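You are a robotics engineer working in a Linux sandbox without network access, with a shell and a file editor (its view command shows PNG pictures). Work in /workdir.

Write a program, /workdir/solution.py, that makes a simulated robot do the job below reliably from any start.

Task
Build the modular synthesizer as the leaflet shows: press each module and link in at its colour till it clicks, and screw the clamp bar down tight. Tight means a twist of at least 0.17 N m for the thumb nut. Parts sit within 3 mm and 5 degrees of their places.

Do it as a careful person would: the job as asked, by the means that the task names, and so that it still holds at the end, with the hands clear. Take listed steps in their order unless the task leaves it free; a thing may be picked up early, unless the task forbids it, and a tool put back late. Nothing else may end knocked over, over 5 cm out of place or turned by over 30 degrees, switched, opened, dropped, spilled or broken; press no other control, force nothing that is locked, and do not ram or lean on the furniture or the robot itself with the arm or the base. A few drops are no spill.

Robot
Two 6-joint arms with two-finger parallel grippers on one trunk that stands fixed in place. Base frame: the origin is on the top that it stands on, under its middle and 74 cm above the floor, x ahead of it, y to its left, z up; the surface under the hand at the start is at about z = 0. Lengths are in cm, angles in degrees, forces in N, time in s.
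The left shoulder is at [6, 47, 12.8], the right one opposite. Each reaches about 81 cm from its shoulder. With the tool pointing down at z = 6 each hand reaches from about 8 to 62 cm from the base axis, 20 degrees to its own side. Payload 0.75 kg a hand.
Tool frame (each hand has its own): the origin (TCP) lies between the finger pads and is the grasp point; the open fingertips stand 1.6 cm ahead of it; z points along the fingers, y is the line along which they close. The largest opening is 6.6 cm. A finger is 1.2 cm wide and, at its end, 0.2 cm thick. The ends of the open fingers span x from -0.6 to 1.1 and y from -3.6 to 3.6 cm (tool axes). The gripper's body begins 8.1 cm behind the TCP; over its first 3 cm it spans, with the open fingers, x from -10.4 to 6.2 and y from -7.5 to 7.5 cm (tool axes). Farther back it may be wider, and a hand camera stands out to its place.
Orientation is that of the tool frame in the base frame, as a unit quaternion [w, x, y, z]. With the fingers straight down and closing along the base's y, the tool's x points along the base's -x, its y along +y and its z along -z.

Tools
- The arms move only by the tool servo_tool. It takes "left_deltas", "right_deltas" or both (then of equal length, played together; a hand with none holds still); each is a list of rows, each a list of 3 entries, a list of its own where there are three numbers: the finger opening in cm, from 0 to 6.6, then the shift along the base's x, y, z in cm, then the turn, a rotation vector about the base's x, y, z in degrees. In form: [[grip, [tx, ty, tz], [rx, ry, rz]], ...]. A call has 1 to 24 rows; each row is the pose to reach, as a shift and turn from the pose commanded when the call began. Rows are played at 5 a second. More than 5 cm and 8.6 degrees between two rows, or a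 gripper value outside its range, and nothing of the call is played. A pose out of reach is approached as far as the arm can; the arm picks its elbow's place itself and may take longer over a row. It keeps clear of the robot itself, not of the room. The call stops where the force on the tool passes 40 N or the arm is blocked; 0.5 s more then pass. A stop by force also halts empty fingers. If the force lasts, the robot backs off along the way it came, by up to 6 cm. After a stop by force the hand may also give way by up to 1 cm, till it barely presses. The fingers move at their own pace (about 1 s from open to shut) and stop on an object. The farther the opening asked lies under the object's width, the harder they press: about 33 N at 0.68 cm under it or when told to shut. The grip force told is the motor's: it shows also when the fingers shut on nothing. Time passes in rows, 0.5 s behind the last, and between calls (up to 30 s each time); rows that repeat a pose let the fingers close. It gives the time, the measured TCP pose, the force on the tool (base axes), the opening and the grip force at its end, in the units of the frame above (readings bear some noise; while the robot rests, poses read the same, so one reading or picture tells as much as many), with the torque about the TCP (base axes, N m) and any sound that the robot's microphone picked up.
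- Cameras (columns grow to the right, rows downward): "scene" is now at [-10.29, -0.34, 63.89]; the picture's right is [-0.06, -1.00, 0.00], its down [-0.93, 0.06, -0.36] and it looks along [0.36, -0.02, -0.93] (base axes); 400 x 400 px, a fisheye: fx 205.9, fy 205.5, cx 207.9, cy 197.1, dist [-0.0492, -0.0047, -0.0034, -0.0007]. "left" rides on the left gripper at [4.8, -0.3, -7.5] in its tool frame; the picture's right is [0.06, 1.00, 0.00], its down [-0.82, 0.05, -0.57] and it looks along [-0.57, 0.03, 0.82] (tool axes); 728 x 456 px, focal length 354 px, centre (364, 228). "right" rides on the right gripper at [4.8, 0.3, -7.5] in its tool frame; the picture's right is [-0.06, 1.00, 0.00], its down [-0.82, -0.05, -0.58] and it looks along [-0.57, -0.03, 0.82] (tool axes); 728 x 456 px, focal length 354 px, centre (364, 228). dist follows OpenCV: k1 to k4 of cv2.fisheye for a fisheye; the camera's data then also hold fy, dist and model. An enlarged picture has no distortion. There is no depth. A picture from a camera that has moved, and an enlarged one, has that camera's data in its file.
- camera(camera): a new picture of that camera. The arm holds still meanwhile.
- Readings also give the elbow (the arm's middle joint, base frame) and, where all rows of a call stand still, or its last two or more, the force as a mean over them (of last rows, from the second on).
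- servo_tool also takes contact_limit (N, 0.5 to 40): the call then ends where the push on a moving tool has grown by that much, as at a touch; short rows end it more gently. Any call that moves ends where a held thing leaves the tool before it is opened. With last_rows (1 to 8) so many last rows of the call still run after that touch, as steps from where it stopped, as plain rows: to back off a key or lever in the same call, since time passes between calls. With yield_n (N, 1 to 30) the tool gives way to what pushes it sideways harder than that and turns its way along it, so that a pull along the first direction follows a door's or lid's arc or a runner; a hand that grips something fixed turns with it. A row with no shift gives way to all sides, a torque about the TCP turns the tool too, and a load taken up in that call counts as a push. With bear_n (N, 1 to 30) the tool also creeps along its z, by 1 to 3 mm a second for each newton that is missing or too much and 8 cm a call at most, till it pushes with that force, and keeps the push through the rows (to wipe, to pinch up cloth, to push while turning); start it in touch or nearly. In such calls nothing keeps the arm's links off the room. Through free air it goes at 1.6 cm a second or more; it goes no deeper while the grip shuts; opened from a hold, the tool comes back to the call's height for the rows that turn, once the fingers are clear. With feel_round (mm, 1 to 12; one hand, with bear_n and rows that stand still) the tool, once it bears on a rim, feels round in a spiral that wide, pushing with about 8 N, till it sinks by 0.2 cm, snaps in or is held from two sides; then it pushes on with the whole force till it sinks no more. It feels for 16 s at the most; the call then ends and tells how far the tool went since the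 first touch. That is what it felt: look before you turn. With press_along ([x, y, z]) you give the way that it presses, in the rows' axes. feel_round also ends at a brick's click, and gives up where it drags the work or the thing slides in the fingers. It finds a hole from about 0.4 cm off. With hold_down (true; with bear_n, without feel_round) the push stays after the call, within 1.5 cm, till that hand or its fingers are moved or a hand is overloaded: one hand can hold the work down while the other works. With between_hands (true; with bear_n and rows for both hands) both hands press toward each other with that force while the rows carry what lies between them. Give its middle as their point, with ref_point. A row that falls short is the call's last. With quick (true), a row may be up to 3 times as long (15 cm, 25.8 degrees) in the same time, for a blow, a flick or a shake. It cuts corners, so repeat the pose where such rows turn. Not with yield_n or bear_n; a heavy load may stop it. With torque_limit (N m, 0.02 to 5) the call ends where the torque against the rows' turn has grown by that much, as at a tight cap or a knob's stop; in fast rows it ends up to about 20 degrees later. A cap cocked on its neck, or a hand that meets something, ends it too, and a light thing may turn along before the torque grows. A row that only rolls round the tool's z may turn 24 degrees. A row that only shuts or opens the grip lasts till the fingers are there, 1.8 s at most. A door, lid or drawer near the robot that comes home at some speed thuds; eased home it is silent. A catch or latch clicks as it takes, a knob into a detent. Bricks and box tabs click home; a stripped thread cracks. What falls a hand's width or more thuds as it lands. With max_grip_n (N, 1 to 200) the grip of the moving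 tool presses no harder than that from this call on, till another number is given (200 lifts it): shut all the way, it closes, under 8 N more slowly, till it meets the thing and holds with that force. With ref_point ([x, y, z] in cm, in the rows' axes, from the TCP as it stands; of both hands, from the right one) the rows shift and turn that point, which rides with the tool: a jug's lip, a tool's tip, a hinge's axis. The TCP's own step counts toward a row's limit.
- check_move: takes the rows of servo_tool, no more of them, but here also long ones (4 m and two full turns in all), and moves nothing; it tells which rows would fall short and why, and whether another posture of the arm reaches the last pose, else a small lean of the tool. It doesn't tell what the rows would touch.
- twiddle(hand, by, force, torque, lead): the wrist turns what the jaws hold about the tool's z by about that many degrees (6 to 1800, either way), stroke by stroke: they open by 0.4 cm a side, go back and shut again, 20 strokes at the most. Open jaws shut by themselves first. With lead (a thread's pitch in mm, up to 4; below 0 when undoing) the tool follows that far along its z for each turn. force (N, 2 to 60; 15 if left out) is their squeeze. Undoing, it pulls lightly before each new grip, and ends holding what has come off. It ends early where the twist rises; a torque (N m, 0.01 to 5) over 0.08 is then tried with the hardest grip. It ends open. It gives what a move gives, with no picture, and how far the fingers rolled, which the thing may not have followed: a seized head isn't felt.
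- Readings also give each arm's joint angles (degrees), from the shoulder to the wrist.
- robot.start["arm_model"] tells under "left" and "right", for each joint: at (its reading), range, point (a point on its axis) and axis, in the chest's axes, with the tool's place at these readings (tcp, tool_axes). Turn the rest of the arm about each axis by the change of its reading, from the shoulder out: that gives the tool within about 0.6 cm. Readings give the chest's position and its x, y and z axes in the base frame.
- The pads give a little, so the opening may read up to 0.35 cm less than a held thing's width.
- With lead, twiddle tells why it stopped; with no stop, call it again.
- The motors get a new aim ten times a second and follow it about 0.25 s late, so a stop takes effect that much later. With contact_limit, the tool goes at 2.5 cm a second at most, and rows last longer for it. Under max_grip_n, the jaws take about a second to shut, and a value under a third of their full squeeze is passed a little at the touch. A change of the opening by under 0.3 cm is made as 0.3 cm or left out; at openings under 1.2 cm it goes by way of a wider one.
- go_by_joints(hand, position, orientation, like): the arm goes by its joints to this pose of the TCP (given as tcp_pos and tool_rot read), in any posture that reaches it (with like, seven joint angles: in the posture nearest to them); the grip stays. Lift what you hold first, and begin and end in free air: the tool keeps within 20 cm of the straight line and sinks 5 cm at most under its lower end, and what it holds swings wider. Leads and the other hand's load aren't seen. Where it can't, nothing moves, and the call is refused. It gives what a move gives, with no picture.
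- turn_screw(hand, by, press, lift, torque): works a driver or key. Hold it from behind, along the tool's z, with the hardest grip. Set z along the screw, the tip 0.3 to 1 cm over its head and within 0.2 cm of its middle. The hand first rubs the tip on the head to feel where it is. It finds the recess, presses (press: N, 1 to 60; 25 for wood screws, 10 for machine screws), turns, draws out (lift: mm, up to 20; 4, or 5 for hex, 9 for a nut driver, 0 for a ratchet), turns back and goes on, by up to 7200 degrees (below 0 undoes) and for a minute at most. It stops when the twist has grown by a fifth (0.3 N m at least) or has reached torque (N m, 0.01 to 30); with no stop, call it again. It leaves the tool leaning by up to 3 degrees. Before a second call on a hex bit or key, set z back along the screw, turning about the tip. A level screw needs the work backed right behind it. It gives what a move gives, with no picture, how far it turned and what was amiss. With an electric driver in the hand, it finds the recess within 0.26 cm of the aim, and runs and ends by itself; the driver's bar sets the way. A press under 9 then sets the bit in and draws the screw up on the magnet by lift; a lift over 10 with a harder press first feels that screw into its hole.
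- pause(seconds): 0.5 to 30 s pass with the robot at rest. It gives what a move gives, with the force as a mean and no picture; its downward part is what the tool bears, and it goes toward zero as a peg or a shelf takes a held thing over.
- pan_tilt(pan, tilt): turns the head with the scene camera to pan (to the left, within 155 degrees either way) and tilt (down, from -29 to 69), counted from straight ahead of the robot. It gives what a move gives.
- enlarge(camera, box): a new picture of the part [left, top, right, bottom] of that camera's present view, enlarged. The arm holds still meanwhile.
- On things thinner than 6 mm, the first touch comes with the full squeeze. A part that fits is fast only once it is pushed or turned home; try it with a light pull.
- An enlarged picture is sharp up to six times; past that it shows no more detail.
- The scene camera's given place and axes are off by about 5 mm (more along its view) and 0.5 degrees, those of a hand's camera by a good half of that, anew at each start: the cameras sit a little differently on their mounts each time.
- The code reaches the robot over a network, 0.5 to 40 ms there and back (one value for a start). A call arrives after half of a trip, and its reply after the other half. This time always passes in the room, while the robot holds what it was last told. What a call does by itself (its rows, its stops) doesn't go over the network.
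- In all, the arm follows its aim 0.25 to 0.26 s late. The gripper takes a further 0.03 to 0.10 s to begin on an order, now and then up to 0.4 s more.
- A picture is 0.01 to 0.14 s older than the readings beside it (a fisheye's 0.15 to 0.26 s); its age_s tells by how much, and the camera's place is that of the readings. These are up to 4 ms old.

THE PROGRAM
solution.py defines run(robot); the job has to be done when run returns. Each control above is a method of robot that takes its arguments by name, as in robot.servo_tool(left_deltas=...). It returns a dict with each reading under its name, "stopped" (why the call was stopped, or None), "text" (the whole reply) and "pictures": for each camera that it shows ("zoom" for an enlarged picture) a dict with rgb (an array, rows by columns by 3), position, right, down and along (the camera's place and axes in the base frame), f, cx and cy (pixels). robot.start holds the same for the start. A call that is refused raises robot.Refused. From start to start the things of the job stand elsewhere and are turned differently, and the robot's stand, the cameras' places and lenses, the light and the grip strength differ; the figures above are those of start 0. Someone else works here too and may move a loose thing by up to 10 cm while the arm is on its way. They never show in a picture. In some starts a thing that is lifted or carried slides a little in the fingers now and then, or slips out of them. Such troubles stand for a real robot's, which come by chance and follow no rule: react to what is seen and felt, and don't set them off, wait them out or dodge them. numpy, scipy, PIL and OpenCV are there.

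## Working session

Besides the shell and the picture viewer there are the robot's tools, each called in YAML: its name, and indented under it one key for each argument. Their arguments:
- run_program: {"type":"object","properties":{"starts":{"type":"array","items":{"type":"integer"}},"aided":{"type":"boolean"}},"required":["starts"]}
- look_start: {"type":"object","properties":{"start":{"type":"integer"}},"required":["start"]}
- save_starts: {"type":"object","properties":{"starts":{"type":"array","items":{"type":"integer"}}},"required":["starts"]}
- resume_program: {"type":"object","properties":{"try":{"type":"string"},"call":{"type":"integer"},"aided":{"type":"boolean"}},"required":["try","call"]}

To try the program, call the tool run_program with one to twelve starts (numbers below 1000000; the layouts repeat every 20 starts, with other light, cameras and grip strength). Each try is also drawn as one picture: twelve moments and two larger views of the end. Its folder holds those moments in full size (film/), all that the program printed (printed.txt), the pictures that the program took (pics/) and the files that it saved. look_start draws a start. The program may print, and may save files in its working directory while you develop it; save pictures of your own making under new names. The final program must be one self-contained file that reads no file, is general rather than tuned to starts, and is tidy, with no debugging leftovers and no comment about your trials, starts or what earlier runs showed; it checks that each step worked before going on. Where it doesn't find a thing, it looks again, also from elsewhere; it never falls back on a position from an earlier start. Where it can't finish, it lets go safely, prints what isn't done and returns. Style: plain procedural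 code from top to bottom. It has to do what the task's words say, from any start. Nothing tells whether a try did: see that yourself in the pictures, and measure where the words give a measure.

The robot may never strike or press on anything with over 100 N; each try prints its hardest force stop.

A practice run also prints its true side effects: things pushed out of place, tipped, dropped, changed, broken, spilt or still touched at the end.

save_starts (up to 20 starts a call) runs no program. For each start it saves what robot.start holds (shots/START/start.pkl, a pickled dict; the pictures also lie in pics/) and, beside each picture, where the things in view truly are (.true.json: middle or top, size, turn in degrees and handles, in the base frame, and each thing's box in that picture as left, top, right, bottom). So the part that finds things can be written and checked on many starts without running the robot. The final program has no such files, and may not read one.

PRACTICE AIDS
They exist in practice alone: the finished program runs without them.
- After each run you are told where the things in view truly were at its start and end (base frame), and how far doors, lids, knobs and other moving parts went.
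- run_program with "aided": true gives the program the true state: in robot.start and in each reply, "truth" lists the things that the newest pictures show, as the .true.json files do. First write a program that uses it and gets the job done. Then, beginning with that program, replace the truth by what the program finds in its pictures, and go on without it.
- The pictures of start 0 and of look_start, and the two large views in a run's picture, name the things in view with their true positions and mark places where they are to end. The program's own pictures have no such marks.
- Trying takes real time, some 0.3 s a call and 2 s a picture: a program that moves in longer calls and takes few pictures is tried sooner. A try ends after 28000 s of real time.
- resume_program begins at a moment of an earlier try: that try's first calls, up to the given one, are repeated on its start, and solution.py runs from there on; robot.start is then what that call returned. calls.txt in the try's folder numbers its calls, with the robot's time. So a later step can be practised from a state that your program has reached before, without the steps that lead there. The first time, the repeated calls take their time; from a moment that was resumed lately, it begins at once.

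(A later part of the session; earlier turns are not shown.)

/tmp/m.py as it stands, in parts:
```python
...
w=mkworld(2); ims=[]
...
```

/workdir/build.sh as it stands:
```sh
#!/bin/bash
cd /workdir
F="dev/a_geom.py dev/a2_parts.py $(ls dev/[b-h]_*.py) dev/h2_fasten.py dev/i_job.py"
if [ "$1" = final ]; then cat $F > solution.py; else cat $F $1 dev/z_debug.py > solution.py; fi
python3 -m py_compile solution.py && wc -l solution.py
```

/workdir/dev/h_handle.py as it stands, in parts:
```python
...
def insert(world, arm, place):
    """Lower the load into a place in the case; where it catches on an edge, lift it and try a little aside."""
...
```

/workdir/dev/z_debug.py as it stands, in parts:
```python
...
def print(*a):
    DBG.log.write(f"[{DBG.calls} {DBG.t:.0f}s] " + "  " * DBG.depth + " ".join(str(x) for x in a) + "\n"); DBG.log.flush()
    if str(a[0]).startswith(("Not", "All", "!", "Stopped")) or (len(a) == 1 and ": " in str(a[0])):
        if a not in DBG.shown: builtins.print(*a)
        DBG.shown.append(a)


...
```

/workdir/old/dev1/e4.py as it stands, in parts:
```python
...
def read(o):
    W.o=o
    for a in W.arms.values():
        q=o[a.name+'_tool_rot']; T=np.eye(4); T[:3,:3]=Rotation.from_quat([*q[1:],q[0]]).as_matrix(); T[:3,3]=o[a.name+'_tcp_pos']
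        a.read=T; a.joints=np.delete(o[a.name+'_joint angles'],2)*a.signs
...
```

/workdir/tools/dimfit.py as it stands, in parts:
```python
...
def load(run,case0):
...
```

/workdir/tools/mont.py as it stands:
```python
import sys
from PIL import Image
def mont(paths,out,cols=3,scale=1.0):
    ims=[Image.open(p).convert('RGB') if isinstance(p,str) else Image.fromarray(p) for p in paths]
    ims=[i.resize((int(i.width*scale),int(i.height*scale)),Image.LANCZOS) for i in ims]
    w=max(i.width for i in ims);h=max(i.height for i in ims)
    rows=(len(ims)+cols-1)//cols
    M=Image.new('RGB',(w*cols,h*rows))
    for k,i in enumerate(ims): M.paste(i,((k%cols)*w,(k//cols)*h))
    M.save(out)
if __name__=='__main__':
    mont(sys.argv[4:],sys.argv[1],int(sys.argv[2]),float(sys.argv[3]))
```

View /workdir/view/a.png

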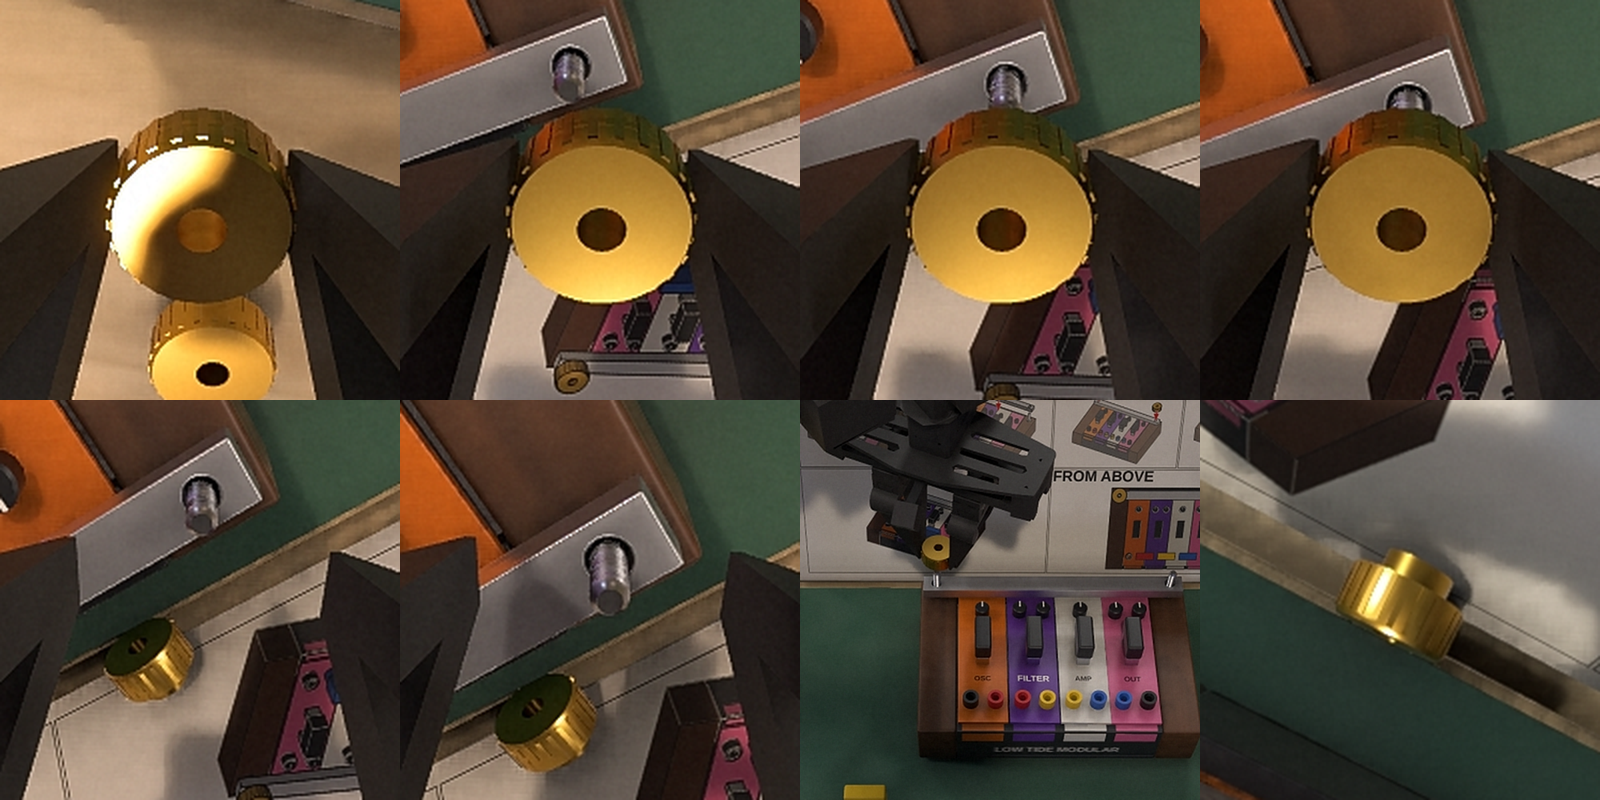

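```bash
cd /workdir && ./build.sh
```

```text
2026 solution.py
```

run_program:
  starts: [117,112]
  aided: true

```text
start 117: the program ran to its end; ended at 1466 s after 1189 calls; force stops 0; side effects: none; picture: runs/030_start117/film.png
truly, at the start (base frame, cm): synthesizer case middle [33.3, -7.1, 4.5], turned -90.0 degrees; clamp bar middle [20.8, -27.6, 2.4], turned -90.0 degrees; orange oscillator module middle [36.6, -37.6, 2.9], turned 21.0 degrees; purple filter module middle [34.3, 9.9, 4.1], turned -92.0 degrees; white amplifier module middle [34.3, 18.4, 4.1], turned -88.0 degrees; pink output module middle [35.6, -21.8, 2.9], turned 97.0 degrees; red shorting link middle [14.7, 9.5, 0.6], turned -74.0 degrees; blue shorting link middle [20.6, 22.1, 1.7], turned 157.0 degrees; synthesizer kit board middle [30.8, -7.1, 1.0], turned -90.0 degrees; synthesizer leaflet middle [53.9, -7.1, 13.3], turned -90.0 degrees; yellow kids t-shirt middle [31.2, 37.7, 2.7], its own corners (two of the hem, then the upper outer ends) [[24.3, 39.2, 0.1], [37.8, 48.7, 0.7], [38.8, 35.0, 0.2], [31.0, 36.4, 0.1]], the middle of its top edge [37.4, 34.9, 0.6], 20% lying open
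truly, at the end (base frame, cm): synthesizer case middle [33.2, -7.0, 4.5], turned -90.0 degrees; clamp bar middle [38.8, -7.1, 6.1], turned 90.0 degrees; orange oscillator module middle [33.2, -1.5, 4.9], turned -90.0 degrees; purple filter module middle [33.2, -5.2, 4.9], turned -90.0 degrees; white amplifier module middle [33.2, -8.9, 4.9], turned -90.0 degrees; pink output module middle [33.2, -12.6, 4.9], turned -90.0 degrees; thumb nut middle [38.9, -16.0, 7.3], turned 90.0 degrees; thumb nut middle [38.9, 2.0, 7.3], turned 162.0 degrees; red shorting link middle [28.5, -3.3, 6.9], turned 90.0 degrees; yellow shorting link middle [28.5, -7.1, 6.9], turned -89.0 degrees; blue shorting link middle [28.5, -10.8, 6.9], turned 88.0 degrees; yellow kids t-shirt middle [31.2, 37.7, 2.7], its own corners (two of the hem, then the upper outer ends) [[24.3, 39.2, 0.1], [37.8, 48.7, 0.7], [38.8, 35.0, 0.2], [31.0, 36.4, 0.1]], the middle of its top edge [37.4, 34.9, 0.6], 20% lying open
left thumb nut: tight at 0.25 N m
right thumb nut: tight at 0.29 N m
All parts are fitted.
! calls 1189 cpu 89

start 112: the program ran to its end; ended at 1671 s after 1343 calls; force stops 0; side effects: none; picture: runs/030_start112/film.png
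truly, at the start (base frame, cm): synthesizer case middle [33.5, -5.6, 4.5], turned 91.0 degrees; clamp bar middle [20.8, -27.6, 2.4], turned -90.0 degrees; orange oscillator module middle [39.9, -35.9, 2.9], turned -122.0 degrees; purple filter module middle [34.3, 9.9, 4.1], turned -92.0 degrees; white amplifier module middle [36.2, 16.9, 2.9], turned 88.0 degrees; pink output module middle [34.3, -24.1, 4.1], turned -93.0 degrees; red shorting link middle [19.0, 12.3, 1.7], turned 107.0 degrees; yellow shorting link middle [11.7, 7.5, 0.6], turned -88.0 degrees; blue shorting link middle [24.0, 23.5, 1.7], turned 35.0 degrees; synthesizer kit board middle [30.8, -7.1, 1.0], turned -90.0 degrees; synthesizer leaflet middle [53.9, -7.1, 13.3], turned -90.0 degrees; yellow kids t-shirt middle [31.2, 37.7, 2.7], its own corners (two of the hem, then the upper outer ends) [[24.3, 39.2, 0.1], [37.8, 48.7, 0.7], [38.8, 35.0, 0.2], [31.0, 36.4, 0.1]], the middle of its top edge [37.4, 34.9, 0.6], 20% lying open
truly, at the end (base frame, cm): synthesizer case middle [33.3, -5.7, 4.5], turned 91.0 degrees; clamp bar middle [27.7, -5.7, 6.1], turned -89.0 degrees; orange oscillator module middle [33.4, -11.3, 4.9], turned 91.0 degrees; purple filter module middle [33.4, -7.6, 4.9], turned 91.0 degrees; white amplifier module middle [33.3, -3.9, 4.9], turned 91.0 degrees; pink output module middle [33.2, -0.2, 4.9], turned 91.0 degrees; thumb nut middle [27.8, -14.8, 7.3], turned 100.0 degrees; red shorting link middle [38.1, -9.3, 6.9], turned 89.0 degrees; yellow shorting link middle [38.0, -5.6, 6.9], turned 93.0 degrees; blue shorting link middle [38.0, -1.9, 6.9], turned 90.0 degrees; yellow kids t-shirt middle [31.2, 37.7, 2.7], its own corners (two of the hem, then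 the upper outer ends) [[24.3, 39.2, 0.1], [37.8, 48.7, 0.7], [38.8, 35.0, 0.2], [31.0, 36.4, 0.1]], the middle of its top edge [37.4, 34.9, 0.6], 20% lying open
purple module: the purple module isn't where it was
left thumb nut: tight at 0.33 N m
right thumb nut: tight at 0.25 N m
All parts are fitted.
! calls 1343 cpu 92
```

```bash
cd /workdir && grep -n -A22 "plan.*to \[3[89].*7\.[0-9]" runs/030_start117/log.txt | sed -n '1,80p' | grep -E "HEAD|LOWER|STROKE|plan|range|carried" | cut -c1-250 | head -30; echo; grep -h "LOWER.*nut" runs/028_*/log.txt runs/023_*/log.txt | awk '{print $7}' | sort -n | tr '\n' ' '
```

```text
144:[343 431s]     plan r w1.4 l0 (1/0) from [ 20.71 -27.53   1.9 ] t1 to [38.98 -7.07  5.76]
148-[360 451s]       look right err [ 0.63  0.7  -0.1  -2.68  1.44 -2.55  0.14  0.39  0.16] | clamp bar 149/0.89 err [-0.23  0.34 -0.02] tilt 2/1 | carried [-0.05  0.01 -0.01 -0.32 -1.02 -0.06] w 1.3 like 1.00
150-[364 461s]       look right err [ 0.71  0.6  -0.05 -2.92  1.31 -2.31  0.16  0.49  0.19] | case 323/0.74 err [-0.07  0.11 -1.18] tilt 0/0; clamp bar 144/0.99 err [-0.03 -0.09 -0.09] tilt 0/1 | carried [ 0.12  0.01 -0.05  0.16 -1.25 -0.05] w 1.3 li
151-[369 465s]       look right err [ 0.69  0.65 -0.04 -2.9   1.32 -2.29  0.2   0.53  0.18] | case 343/0.48 err [-0.06  0.01 -1.18] tilt 0/0; clamp bar 147/1.00 err [-0.05 -0.05 -0.11] tilt 0/1 | carried [ 0.13  0.01 -0.04  0.05 -1.3  -0.02] w 1.3 li
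153-[370 465s]       look right err [ 0.69  0.65 -0.05 -2.9   1.32 -2.3   0.2   0.53  0.18] | case 343/0.50 err [-0.04 -0.   -1.18] tilt 0/0; clamp bar 146/1.00 err [-0.03 -0.06 -0.1 ] tilt 0/1 | carried [ 0.12  0.01 -0.05 -0.01 -1.27 -0.03] w 1.3 li
154-[374 469s]       look right err [ 0.68  0.65 -0.05 -2.91  1.33 -2.3   0.21  0.52  0.18] | case 338/0.50 err [-0.04  0.   -1.18] tilt 0/0; clamp bar 147/0.99 err [-0.03 -0.15 -0.13] tilt 0/0 | carried [ 0.04  0.01 -0.04  0.01 -1.07  0.04] w 1.3 li
155-[375 469s]       HEAD clamp bar [0.08 0.13] 105/0.87 case 863/0.78 err [-0.03 -0.15 -0.13] tilt 0/0 err [-0.04  0.   -1.18] tilt 0/0
156-[386 480s]       LOWER clamp bar -0.21 [ 0.01 -0.08] F 8.6
167:[393 488s]     plan l w2.5 l0 (2/0) from [15.83 -9.8   0.  ] t2 to [39.    1.97  7.21]
171-[411 517s]       look left err [-1.5  -0.06  0.23  1.99 -2.39  4.7  -0.07  0.   -0.05] | case 105/0.77 err [-0.05  0.1  -1.18] tilt 0/0; right thumb nut 21/0.95 err [-0.15  0.02  0.19] tilt 2/0; left thumb nut 46/0.72 err [-0.14  0.11  0.14] tilt
172-[411 517s]     range left (np.float64(-35.0), np.float64(155.0))
174-[414 522s]       look left err [-1.4   0.    0.18  2.37 -2.18  4.9  -0.26  0.09 -0.11] | case 274/0.63 err [ 0.01 -0.01 -1.18] tilt 0/0; left thumb nut 42/0.79 err [0.   0.03 0.14] tilt 0/1 | carried [-0.05  0.    0.1   0.32  0.83 -0.58] w 2.33 l
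176-[421 528s]       look left err [-1.42  0.01  0.19  2.55 -2.22  4.81 -0.29  0.07 -0.13] | case 256/0.58 err [-0.    0.02 -1.18] tilt 0/0; left thumb nut 46/0.80 err [-0.01  0.    0.12] tilt 0/1 | carried [-0.04 -0.01  0.09  0.47  0.97 -0.89] w 2.3
177-[423 530s]       look left err [-1.43  0.    0.18  2.56 -2.37  4.81 -0.34  0.08 -0.15] | case 201/0.55 err [ 0.01  0.03 -1.18] tilt 0/0; left thumb nut 43/0.79 err [0.04 0.08 0.14] tilt 0/1 | carried [-0.05 -0.01  0.1   0.5   0.84 -1.16] w 2.33 l
178-[424 530s]       HEAD left thumb nut [0. 0.] 7/0.86 case 833/0.75 err [0.04 0.08 0.14] tilt 0/1 err [ 0.01  0.03 -1.18] tilt 0/0
179-[430 536s]       LOWER left thumb nut -0.18 [ 0.05 -0.03] F -0.6
180-[430 536s]   range left (np.float64(-165.0), np.float64(155.0))
181-[442 549s]   STROKE 189 0.01 idle 0.13  w 2.33 grip 31.9 case [33.31 -7.07] -90.0
183-[444 551s]     range left (np.float64(-35.0), np.float64(155.0))
187-[472 584s]     STROKE 379 0.02 idle 0.12  w 2.38 grip 32.5 case [33.25 -7.04] -90.0
189-[490 607s]     STROKE 569 0.03 idle 0.125  w 2.35 grip 32.1 case [33.25 -7.03] -90.0

-0.26 -0.26 -0.22 -0.21 -0.19 -0.19 -0.19 -0.18 -0.16 -0.15 -0.13 -0.12 -0.12 -0.11 -0.1 -0.09 -0.09 -0.09 -0.09 -0.09 -0.08 -0.08 -0.08 -0.07 -0.07 -0.06 -0.06 -0.06 -0.06 -0.06 -0.06 -0.05 -0.05 -0.04 -0.04 -0.02 -0.02 -0.02 -0.02 -0.01 -0.01 -0.01 -0.0 -0.0 -0.0 0.01 0.02 0.02 0.03 0.03 0.04 0.04 0.04 0.05 0.05 0.05 0.05 0.06 0.06 0.07 0.08 0.08 0.1 0.13 0.13 0.16 0.19 0.35 0.37 0.51 0.51 0.54 0.56 0.6 0.63 0.64 0.64 0.65 0.65 0.67 0.67 0.69 0.69 0.71 0.74 0.75 0.76 0.79 0.81 0.81 0.82 0.83 0.84 0.85 0.85 0.87 0.91 0.91 
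```

```bash
cd /workdir && awk '($4=="camera"||$4=="enlarge"){printf "%s:%s:%s ",$1,$2,substr($4,1,1)}' runs/029_start112/calls.txt | tr ' ' '\n' | awk -F: '$1>1250 && $1<1480' | tr '\n' ' '; echo; ls runs/029_start112/pics | grep -v json | sort -n | awk -F_ '$1>1330 && $1<1600' | tr '\n' ' '
```

```text
1256:1569.2:c 1262:1574.5:c 1263:1574.9:e 1270:1580.8:c 1277:1586.8:c 1278:1587.2:e 1287:1595.0:c 1294:1601.0:c 1295:1601.3:e 1305:1610.0:c 1312:1616.0:c 1313:1616.4:e 1325:1627.0:c 1327:1628.7:c 1328:1629.0:e 1339:1638.6:c 1346:1644.6:c 1351:1648.7:c 1352:1649.0:e 1361:1656.8:c 1363:1658.1:c 1370:1664.1:c 1377:1670.3:c 1379:1671.6:e 1389:1680.3:c 1390:1680.7:e 1398:1687.6:c 1401:1689.8:c 1402:1690.1:e 1416:1706.8:c 1420:1710.0:c 1421:1710.4:c 1425:1719.1:e 1426:1719.2:e 1427:1719.2:e 1428:1719.2:e 1429:1719.3:e 1430:1719.3:e 1435:1729.2:c 1437:1732.8:c 1440:1739.9:c 1444:1749.9:e 1445:1750.0:e 1446:1750.0:e 1447:1750.0:e 1448:1750.1:e 1449:1750.1:e 1453:1758.6:c 1457:1768.9:e 1458:1768.9:e 1459:1769.0:e 1460:1769.0:e 1461:1769.0:e 1462:1769.1:e 1466:1778.7:c 1472:1793.0:c 1476:1801.6:e 1477:1801.7:e 1478:1801.7:e 1479:1801.7:e 
1334_right.png 1342_right.png 1343_zoom.png 1352_right.png 1359_right.png 1360_zoom.png 1370_right.png 1377_right.png 1378_zoom.png 1390_right.png 1392_right.png 1393_zoom.png 1404_right.png 1411_right.png 1416_right.png 1417_zoom.png 1426_right.png 1428_right.png 1435_right.png 1443_right.png 1445_zoom.png 1455_right.png 1456_zoom.png 1464_right.png 1467_right.png 1468_zoom.png 1482_right.png 1486_right.png 1487_right.png 1491_zoom.png 1492_zoom.png 1493_zoom.png 1494_zoom.png 1495_zoom.png 1496_zoom.png 1501_right.png 1503_right.png 1506_right.png 1510_zoom.png 1511_zoom.png 1512_zoom.png 1513_zoom.png 1514_zoom.png 1515_zoom.png 1520_right.png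 1524_zoom.png 1525_zoom.png 1526_zoom.png 1527_zoom.png 1528_zoom.png 1529_zoom.png 1533_right.png 1539_right.png 1543_zoom.png 1544_zoom.png 1545_zoom.png 1546_zoom.png 1547_zoom.png 1548_zoom.png 1552_right.png 1556_zoom.png 1557_zoom.png 1558_zoom.png 1559_zoom.png 1560_zoom.png 1561_zoom.png 1564_right.png 1566_right.png 1569_zoom.png 1570_zoom.png 1571_zoom.png 1572_zoom.png 1573_zoom.png 1574_zoom.png 1578_zoom.png 1579_zoom.png 1580_zoom.png 1581_zoom.png 1582_zoom.png 1583_zoom.png 1589_right.png 1593_right.png 1595_right.png 1597_right.png 
```

```bash
cd /workdir && python3 - <<'E'
from PIL import Image
import sys,os; sys.path.insert(0,'tools')
from mont import mont
import numpy as np
P='runs/029_start112/pics/'
fs=sorted([f for f in os.listdir(P) if f.endswith('.png') and 1290<int(f.split('_')[0])<1490],key=lambda f:int(f.split('_')[0]))
print(fs)
ims=[]
from PIL import ImageDraw
for f in fs:
    if 'zoom' in f: continue
    im=Image.open(P+f).convert('RGB').crop((250,50,470,270)).resize((330,330),Image.LANCZOS); ImageDraw.Draw(im).text((4,4),f,fill=(255,255,0))
    ims.append(np.array(im))
mont(ims[-20:],'view/a.png',5,1.0)
E
```

```text
['1295_right.png', '1298_right.png', '1301_right.png', '1302_zoom.png', '1308_right.png', '1311_right.png', '1312_zoom.png', '1320_right.png', '1326_right.png', '1327_zoom.png', '1334_right.png', '1342_right.png', '1343_zoom.png', '1352_right.png', '1359_right.png', '1360_zoom.png', '1370_right.png', '1377_right.png', '1378_zoom.png', '1390_right.png', '1392_right.png', '1393_zoom.png', '1404_right.png', '1411_right.png', '1416_right.png', '1417_zoom.png', '1426_right.png', '1428_right.png', '1435_right.png', '1443_right.png', '1445_zoom.png', '1455_right.png', '1456_zoom.png', '1464_right.png', '1467_right.png', '1468_zoom.png',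 '1482_right.png', '1486_right.png', '1487_right.png']
```

View /workdir/view/a.png

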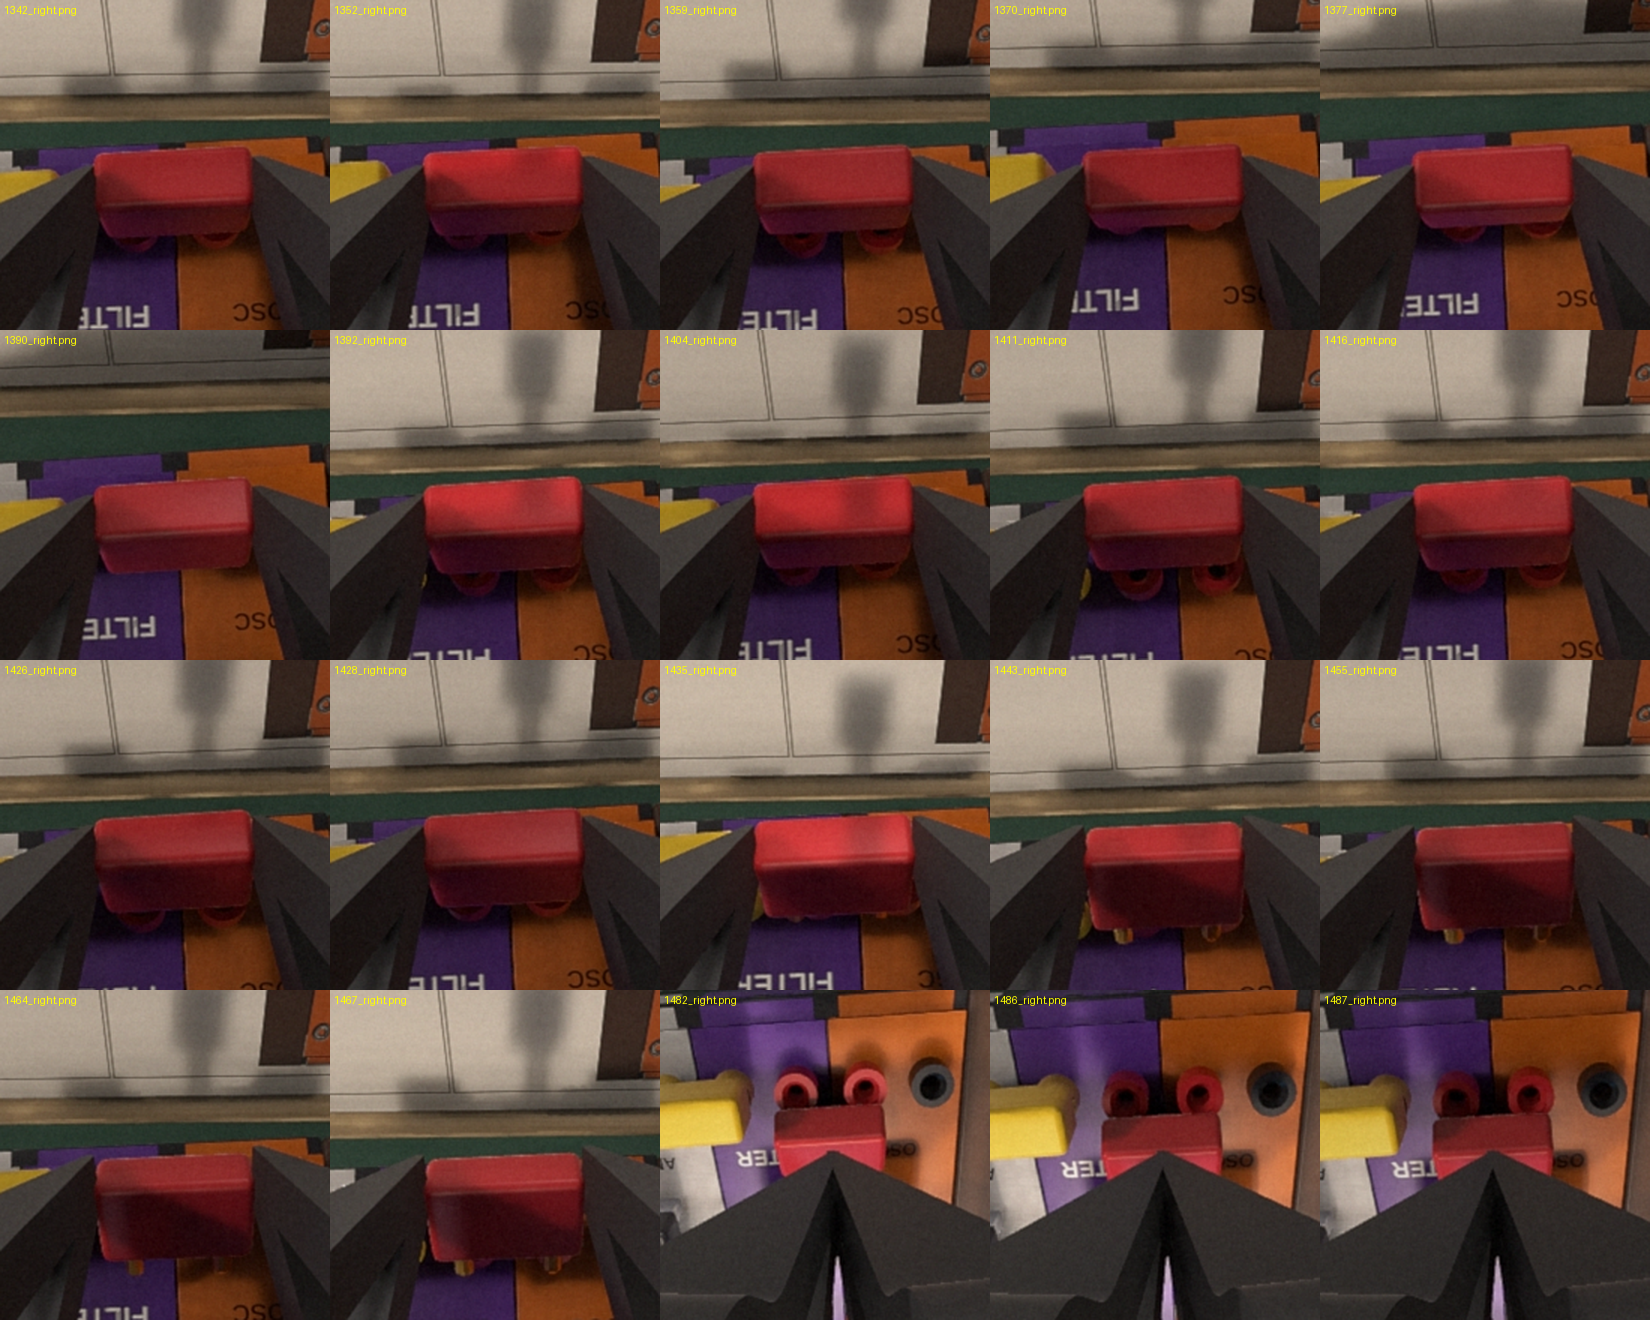

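```bash
cd /workdir && cat > tools/probe.py <<'E'
def show(o):
    print({k: o[k] for k in o if k.endswith(("tcp_pos", "tool_rot", "width", "contact_force", "ft_torque"))})
    for t in o.get("truth") or []:
        if any(w in t["name"] for w in ("nut", "red", "synthesizer case", "bar")):
            print({k: v for k, v in t.items() if k in ("name", "centre", "tilt", "yaw", "turn", "axes", "quat")})

def run(robot):
    print([l for l in robot.start["text"].split("\n") if not l.startswith(("left_", "right_", "truth", "chest"))])
    for c in ("left", "right"):
        o = robot.camera(camera=c)
        show(o)
    robot.enlarge(camera="scene", box=[150, 90, 260, 200])
E
cp tools/probe.py solution.py; python3 - <<'E'
import json,glob
f=glob.glob('/workdir/shots/0/pics/*scene*.true.json')[0]
d=json.load(open(f)); print(json.dumps(d if isinstance(d,dict) else d[:2])[:900])
E
sed -n '1225,1260p' runs/029_start112/calls.txt | awk '{printf "%s:%s:%s ",$1,$2,substr($4,1,1)}'
```

```text
{"time_s": 0.0, "things": [{"name": "synthesizer case", "centre": [33.3, 2.9, 4.5], "size": [20.6, 14.0, 6.7], "yaw": -90.0, "tilt": 0, "foot_top_z": [1.1, 7.8], "box": [165, 125, 226, 166]}, {"name": "clamp bar", "centre": [20.8, -17.6, 2.4], "size": [20.0, 1.4, 0.9], "yaw": -90.0, "tilt": 0, "foot_top_z": [1.9, 2.8], "box": [227, 171, 282, 179]}, {"name": "orange oscillator module", "centre": [36.3, -26.0, 2.9], "size": [3.6, 12.8, 6.0], "yaw": -144.0, "tilt": 86, "foot_top_z": [0.9, 4.9], "box": [256, 126, 284, 152]}, {"name": "purple filter module", "centre": [35.4, 20.5, 2.9], "size": [3.6, 12.8, 6.0], "yaw": 75.0, "tilt": 86, "foot_top_z": [0.9, 4.9], "box": [136, 131, 159, 163]}, {"name": "white amplifier module", "centre": [38.8, 30.6, 2.9], "size": [3.6, 12.8, 6.0], "yaw": 56.0, "tilt":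 86, "foot_top_z": [0.9, 4.9], "box": [113, 128, 140, 157]}, {"name": "pink output module", "c
1225:1545.2:s 1226:1546.1:s 1227:1547.0:s 1228:1548.0:s 1229:1548.9:s 1230:1549.8:s 1231:1549.9:c 1232:1551.2:s 1233:1552.1:s 1234:1552.2:c 1235:1553.5:s 1236:1554.4:s 1237:1554.4:c 1238:1554.8:e 1239:1556.0:s 1240:1556.9:s 1241:1557.9:s 1242:1558.8:s 1243:1559.7:s 1244:1559.8:c 1245:1561.1:s 1246:1562.0:s 1247:1562.0:c 1248:1562.4:e 1249:1563.6:s 1250:1564.5:s 1251:1565.5:s 1252:1566.4:s 1253:1567.3:s 1254:1568.3:s 1255:1569.2:s 1256:1569.2:c 1257:1570.5:s 1258:1571.5:s 1259:1572.6:s 1260:1573.5:s 
```

resume_program:
  try: "029_start117"
  call: 550
  aided: true

```text
start 117: the program ran to its end; ended at 625 s after 3 calls; force stops 0; side effects: ms nut1 is still touched; picture: runs/031_start117/film.png
truly, at the start (base frame, cm): synthesizer case middle [33.3, -7.1, 4.5], turned -90.0 degrees; clamp bar middle [20.8, -27.6, 2.4], turned -90.0 degrees; orange oscillator module middle [36.6, -37.6, 2.9], turned 21.0 degrees; purple filter module middle [34.3, 9.9, 4.1], turned -92.0 degrees; white amplifier module middle [34.3, 18.4, 4.1], turned -88.0 degrees; pink output module middle [35.6, -21.8, 2.9], turned 97.0 degrees; red shorting link middle [14.7, 9.5, 0.6], turned -74.0 degrees; blue shorting link middle [20.6, 22.1, 1.7], turned 157.0 degrees; synthesizer kit board middle [30.8, -7.1, 1.0], turned -90.0 degrees; synthesizer leaflet middle [53.9, -7.1, 13.3], turned -90.0 degrees; yellow kids t-shirt middle [31.2, 37.7, 2.7], its own corners (two of the hem, then the upper outer ends) [[24.3, 39.2, 0.1], [37.8, 48.7, 0.7], [38.8, 35.0, 0.2], [31.0, 36.4, 0.1]], the middle of its top edge [37.4, 34.9, 0.6], 20% lying open
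truly, at the end (base frame, cm): synthesizer case middle [33.3, -7.1, 4.5], turned -90.0 degrees; clamp bar middle [39.0, -7.0, 6.2], turned 90.0 degrees; orange oscillator module middle [33.3, -1.5, 5.0], turned -90.0 degrees; purple filter module middle [33.3, -5.3, 5.0], turned -90.0 degrees; white amplifier module middle [33.3, -9.0, 5.0], turned -90.0 degrees; pink output module middle [33.3, -12.6, 4.9], turned -90.0 degrees; thumb nut middle [39.2, 1.8, 8.8], turned -13.0 degrees; red shorting link middle [14.7, 9.5, 0.6], turned -74.0 degrees; yellow shorting link middle [22.3, 6.9, 2.4], turned -90.0 degrees; blue shorting link middle [20.6, 22.2, 1.7], turned 157.0 degrees; synthesizer kit board middle [30.8, -7.1, 1.0], turned -90.0 degrees; synthesizer leaflet middle [53.9, -7.1, 13.3], turned -90.0 degrees; yellow kids t-shirt middle [31.2, 37.7, 2.7], its own corners (two of the hem, then the upper outer ends) [[24.3, 39.2, 0.1], [37.8, 48.7, 0.7], [38.8, 35.0, 0.2], [31.0, 36.4, 0.1]], the middle of its top edge [37.4, 34.9, 0.6], 20% lying open
['time_s: 625.0', "left joints allow a turn about the tool's z of: [210.0, -140.0]", 'head pan, tilt: [0.0, 62.0]']
{}
{'name': 'synthesizer case', 'centre': [33.3, -7.1, 4.5], 'yaw': -90.0, 'tilt': 0}
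{'name': 'clamp bar', 'centre': [39.0, -7.0, 6.2], 'yaw': 90.0, 'tilt': 0}
{'name': 'thumb nut', 'centre': [39.2, 1.8, 8.8], 'yaw': -13.0, 'tilt': 4}
{'name': 'red shorting link', 'centre': [14.7, 9.5, 0.6], 'yaw': -74.0, 'tilt': 90}
{}
{'name': 'synthesizer case', 'centre': [33.3, -7.1, 4.5], 'yaw': -90.0, 'tilt': 0}
{'name': 'clamp bar', 'centre': [39.0, -7.0, 6.2], 'yaw': 90.0, 'tilt': 0}
{'name': 'thumb nut', 'centre': [39.2, 1.8, 8.8], 'yaw': -13.0, 'tilt': 4}
{'name': 'red shorting link', 'centre': [14.7, 9.5, 0.6], 'yaw': -74.0, 'tilt': 90}
```

```bash
cd /workdir && ls runs/031_start117/pics; python3 - <<'E'
from PIL import Image
import sys,os,glob; sys.path.insert(0,'tools')
from mont import mont
import numpy as np
ims=[Image.open(f).convert('RGB').crop((240,60,480,300)).resize((480,480),Image.LANCZOS) for f in ['runs/029_start117/pics/585_left.png']+sorted(glob.glob('runs/031_start117/pics/*left.png'))[-1:]]
ims.append(Image.open(sorted(glob.glob('runs/031_start117/pics/*zoom.png'))[-1]).convert('RGB').resize((480,480)))
mont([np.array(i) for i in ims],'view/a.png',3,1.0)
print(open(sorted(glob.glob('runs/031_start117/pics/*left.json'))[-1]).read())
E
```

```text
599_left.json
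599_left.png
600_right.json
600_right.png
601_zoom.json
601_zoom.png
{"position": [35.05, 3.85, 17.8], "right": [0.243, 0.97, -0.0064], "down": [0.7985, -0.1963, 0.5691], "along": [0.5507, -0.1434, -0.8223], "f": 353.8, "cx": 364.0, "cy": 228.0, "age_s": 0.041}
```

View /workdir/view/a.png

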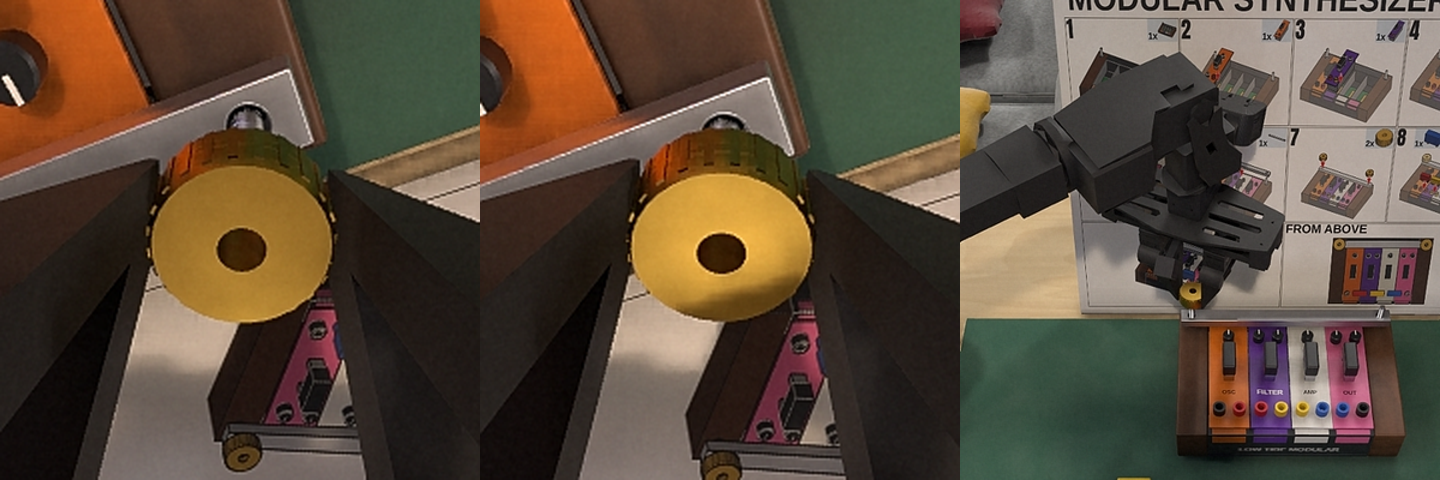

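```bash
cd /workdir && cp old/final_v1.py solution.py && python3 - <<'E'
import glob,re,collections
rows=collections.defaultdict(list)
for f in sorted(glob.glob('runs/02[38]_*/log.txt')+glob.glob('runs/030_*/log.txt')):
    cur=None; plan=''
    for l in open(f):
        if ' plan ' in l: plan=l.split('plan ')[1][:24]
        if re.search(r'\]\s+insert ',l): cur=[]; name=None
        elif cur is not None:
            m=re.search(r'LOWER (\w[\w ]+?) (-?[\d.]+) \[',l)
            if m: name=m.group(1); cur.append(float(m.group(2)))
            elif re.search(r'\]\s+(press|screw|confirm|recover|set_down) ',l):
                if name: rows[name.split()[-1]].append((f.split('/')[1],name,plan,cur))
                cur=None
for k,v in rows.items():
    print(k,len(v),sorted(collections.Counter(len(r[3]) for r in v).items()))
for r in rows['link']:
    if len(r[3])>2: print(r)
print(collections.Counter((re.search(r'w[\d.]+ l\d+',r[2]).group(0),len(r[3])>1) for r in rows['link']).most_common())
import numpy as np
print('link ok',np.sort([r[3][-1] for r in rows['link']]))
print('link caught',np.sort([x for r in rows['link'] for x in r[3][:-1]]))
E
```

```text
module 105 [(1, 89), (2, 12), (3, 3), (4, 1)]
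bar 26 [(1, 16), (2, 2), (3, 3), (4, 5)]
nut 52 [(1, 41), (2, 2), (3, 7), (5, 1), (11, 1)]
link 78 [(1, 60), (2, 9), (3, 7), (4, 1), (5, 1)]
('023_start10', 'red link', 'l w3.0 l48 (42/48) from ', [0.13, 0.31, -0.18])
('023_start19', 'red link', 'l w3.0 l48 (44/48) from ', [0.25, 0.53, -0.08])
('023_start24', 'red link', 'l w3.0 l48 (41/48) from ', [0.15, 0.47, -0.0])
('023_start33', 'blue link', 'l w3.0 l48 (43/48) from ', [0.14, 0.32, 0.12])
('028_start105', 'blue link', 'l w3.0 l58 (31/58) from ', [0.22, 0.35, 0.03])
('028_start110', 'yellow link', 'l w3.0 l48 (43/48) from ', [0.26, 0.41, 0.14, 0.36, -0.21])
('028_start110', 'red link', 'l w3.0 l48 (41/48) from ', [0.31, 0.31, -0.3])
('030_start112', 'yellow link', 'r w3.0 l48 (44/48) from ', [0.23, 0.38, 0.14, -0.08])
('030_start117', 'blue link', 'l w3.0 l58 (31/58) from ', [0.33, 0.38, -0.28])
[(('w3.0 l48', False), 34), (('w3.0 l58', False), 15), (('w3.0 l48', True), 12), (('w1.22 l0', False), 7), (('w3.0 l58', True), 4), (('w3.0 l40', False), 4), (('w1.22 l20', True), 1), (('w1.22 l0', True), 1)]
link ok [-0.32 -0.32 -0.31 -0.3  -0.29 -0.29 -0.28 -0.28 -0.28 -0.25 -0.25 -0.23
 -0.22 -0.22 -0.21 -0.21 -0.21 -0.2  -0.2  -0.2  -0.19 -0.18 -0.17 -0.16
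 -0.16 -0.16 -0.13 -0.13 -0.13 -0.13 -0.12 -0.11 -0.11 -0.11 -0.1  -0.09
 -0.09 -0.09 -0.08 -0.08 -0.07 -0.07 -0.07 -0.07 -0.06 -0.06 -0.06 -0.06
 -0.04 -0.04 -0.03 -0.03 -0.02 -0.01 -0.01 -0.   -0.   -0.    0.    0.01
  0.03  0.03  0.03  0.03  0.03  0.03  0.04  0.05  0.07  0.07  0.08  0.08
  0.09  0.1   0.1   0.1   0.1   0.12]
link caught [0.13 0.14 0.14 0.14 0.15 0.15 0.16 0.19 0.22 0.23 0.25 0.26 0.31 0.31
 0.31 0.31 0.32 0.33 0.33 0.34 0.35 0.35 0.36 0.38 0.38 0.4  0.41 0.44
 0.47 0.53]
```

```bash
cd /workdir && cat > tools/probe.py <<'E'
def show(o):
    for t in o.get("truth") or []:
        if any(w in t["name"] for w in ("link", "synthesizer case")):
            print({k: v for k, v in t.items() if k in ("name", "centre", "tilt", "yaw", "foot_top_z")})

def run(robot):
    print([l for l in robot.start["text"].split("\n") if not l.startswith(("left_", "truth", "chest"))])
    show(robot.camera(camera="right"))
    robot.enlarge(camera="scene", box=[170, 100, 260, 190])
E
cp tools/probe.py solution.py; sed -n '1195,1300p' runs/029_start112/calls.txt | awk '{printf "%s:%s:%s ",$1,$2,substr($4,1,1)}'; for n in 1295 1298 1301 1308 1311 1320 1326 1334 1342 1352 1359 1370 1377 1390 1392; do python3 -c "
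import json;d=json.load(open('runs/029_start112/pics/${n}_right.json'));print($n,d['position'],d['along'])"; done
```

```text
1195:1513.8:s 1196:1515.3:s 1197:1516.7:s 1198:1516.7:c 1199:1520.6:s 1200:1523.5:s 1201:1526.3:s 1202:1526.3:c 1203:1527.8:s 1204:1528.7:s 1205:1528.8:c 1206:1530.2:s 1207:1530.3:c 1208:1530.7:e 1209:1531.9:s 1210:1532.8:s 1211:1533.8:s 1212:1534.8:s 1213:1535.7:s 1214:1536.7:s 1215:1537.6:s 1216:1538.5:s 1217:1539.5:s 1218:1539.5:c 1219:1540.8:s 1220:1541.7:s 1221:1541.8:c 1222:1542.1:e 1223:1543.3:s 1224:1544.2:s 1225:1545.2:s 1226:1546.1:s 1227:1547.0:s 1228:1548.0:s 1229:1548.9:s 1230:1549.8:s 1231:1549.9:c 1232:1551.2:s 1233:1552.1:s 1234:1552.2:c 1235:1553.5:s 1236:1554.4:s 1237:1554.4:c 1238:1554.8:e 1239:1556.0:s 1240:1556.9:s 1241:1557.9:s 1242:1558.8:s 1243:1559.7:s 1244:1559.8:c 1245:1561.1:s 1246:1562.0:s 1247:1562.0:c 1248:1562.4:e 1249:1563.6:s 1250:1564.5:s 1251:1565.5:s 1252:1566.4:s 1253:1567.3:s 1254:1568.3:s 1255:1569.2:s 1256:1569.2:c 1257:1570.5:s 1258:1571.5:s 1259:1572.6:s 1260:1573.5:s 1261:1574.5:s 1262:1574.5:c 1263:1574.9:e 1264:1576.1:s 1265:1577.0:s 1266:1578.0:s 1267:1578.9:s 1268:1579.8:s 1269:1580.8:s 1270:1580.8:c 1271:1582.1:s 1272:1583.0:s 1273:1584.0:s 1274:1584.9:s 1275:1585.8:s 1276:1586.8:s 1277:1586.8:c 1278:1587.2:e 1279:1588.4:s 1280:1589.3:s 1281:1590.2:s 1282:1591.2:s 1283:1592.1:s 1284:1593.0:s 1285:1594.0:s 1286:1594.9:s 1287:1595.0:c 1288:1596.2:s 1289:1597.2:s 1290:1598.1:s 1291:1599.0:s 1292:1600.0:s 1293:1600.9:s 1294:1601.0:c 1295:1601.3:e 1296:1602.5:s 1297:1603.5:s 1298:1604.4:s 1299:1605.3:s 1300:1606.3:s 1295 [33.98, -8.9, 18.01] [0.176, 0.0596, -0.9826]
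1298 [34.36, -8.88, 18.57] [0.1502, 0.0603, -0.9868]
1301 [34.16, -8.69, 18.47] [0.1678, 0.064, -0.9837]
1308 [34.23, -8.78, 17.9] [0.1537, 0.0594, -0.9863]
1311 [34.38, -8.76, 18.59] [0.1461, 0.0626, -0.9873]
1320 [34.25, -8.66, 17.96] [0.1581, 0.0542, -0.9859]
1326 [34.36, -8.69, 18.61] [0.1524, 0.0564, -0.9867]
1334 [34.35, -8.45, 18.53] [0.1594, 0.0593, -0.9855]
1342 [33.86, -8.76, 17.98] [0.1968, 0.0554, -0.9789]
1352 [33.54, -8.75, 17.6] [0.2186, 0.055, -0.9743]
1359 [34.11, -8.73, 18.59] [0.1799, 0.0633, -0.9816]
1370 [34.22, -8.78, 17.98] [0.1401, 0.0515, -0.9888]
1377 [35.11, -8.73, 18.99] [0.0845, 0.0561, -0.9948]
1390 [35.28, -8.75, 18.82] [0.0628, 0.0539, -0.9966]
1392 [33.55, -8.66, 18.03] [0.2402, 0.0672, -0.9684]
```

resume_program:
  try: "029_start112"
  call: 1242
  aided: true

```text
start 112: the program ran to its end; ended at 1559 s after 2 calls; force stops 0; side effects: ms link0 is still touched; picture: runs/032_start112/film.png
truly, at the start (base frame, cm): synthesizer case middle [33.5, -5.6, 4.5], turned 91.0 degrees; clamp bar middle [20.8, -27.6, 2.4], turned -90.0 degrees; orange oscillator module middle [39.9, -35.9, 2.9], turned -122.0 degrees; purple filter module middle [34.3, 9.9, 4.1], turned -92.0 degrees; white amplifier module middle [36.2, 16.9, 2.9], turned 88.0 degrees; pink output module middle [34.3, -24.1, 4.1], turned -93.0 degrees; red shorting link middle [19.0, 12.3, 1.7], turned 107.0 degrees; yellow shorting link middle [11.7, 7.5, 0.6], turned -88.0 degrees; blue shorting link middle [24.0, 23.5, 1.7], turned 35.0 degrees; synthesizer kit board middle [30.8, -7.1, 1.0], turned -90.0 degrees; synthesizer leaflet middle [53.9, -7.1, 13.3], turned -90.0 degrees; yellow kids t-shirt middle [31.2, 37.7, 2.7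], its own corners (two of the hem, then the upper outer ends) [[24.3, 39.2, 0.1], [37.8, 48.7, 0.7], [38.8, 35.0, 0.2], [31.0, 36.4, 0.1]], the middle of its top edge [37.4, 34.9, 0.6], 20% lying open
truly, at the end (base frame, cm): synthesizer case middle [33.2, -5.8, 4.5], turned 92.0 degrees; clamp bar middle [27.6, -6.1, 6.1], turned -88.0 degrees; orange oscillator module middle [33.4, -11.4, 4.9], turned 92.0 degrees; purple filter module middle [33.3, -7.7, 4.9], turned 92.0 degrees; white amplifier module middle [33.1, -4.0, 4.9], turned 92.0 degrees; pink output module middle [33.0, -0.3, 4.9], turned 92.0 degrees; thumb nut middle [27.2, 3.0, 7.3], turned 156.0 degrees; thumb nut middle [27.8, -15.0, 7.3], turned 108.0 degrees; red shorting link middle [38.1, -9.3, 7.4], turned 92.0 degrees; yellow shorting link middle [37.9, -5.7, 6.9], turned 93.0 degrees; blue shorting link middle [37.8, -2.0, 6.9], turned 92.0 degrees; synthesizer kit board middle [30.7, -7.2, 1.0], turned -90.0 degrees; synthesizer leaflet middle [53.9, -7.1, 13.3], turned -90.0 degrees; yellow kids t-shirt middle [31.2, 37.7, 2.7], its own corners (two of the hem, then the upper outer ends) [[24.3, 39.2, 0.1], [37.8, 48.7, 0.7], [38.8, 35.0, 0.2], [31.0, 36.4, 0.1]], the middle of its top edge [37.4, 34.9, 0.6], 20% lying open
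['time_s: 1558.8', 'right_tcp_pos: [36.03, -8.28, 9.29]', 'right_tool_rot: [-0.022, 0.925, 0.029, 0.378]', 'right_contact_force: [-4.1, -2.0, 10.3]', 'right_ft_torque: [-0.3, 0.08, -0.24]', 'right_width: 2.87', 'right_grip_force: 32.6', 'right_joint angles: [66.8, 18.7, 0.0, 103.0, -55.2, 48.9, -82.3]', 'right_elbow: [12.02, -33.0, 39.3]', "right joints allow a turn about the tool's z of: [250.0, -90.0]", 'head pan, tilt: [0.0, 61.9]']
{'name': 'synthesizer case', 'centre': [33.2, -5.8, 4.5], 'yaw': 92.0, 'tilt': 0, 'foot_top_z': [1.1, 7.8]}
{'name': 'red shorting link', 'centre': [38.1, -9.3, 7.4], 'yaw': 92.0, 'tilt': 2, 'foot_top_z': [6.1, 8.8]}
{'name': 'yellow shorting link', 'centre': [37.9, -5.7, 6.9], 'yaw': 93.0, 'tilt': 0, 'foot_top_z': [5.6, 8.2]}
{'name': 'blue shorting link', 'centre': [37.8, -2.0, 6.9], 'yaw': 92.0, 'tilt': 0, 'foot_top_z': [5.6, 8.2]}
```

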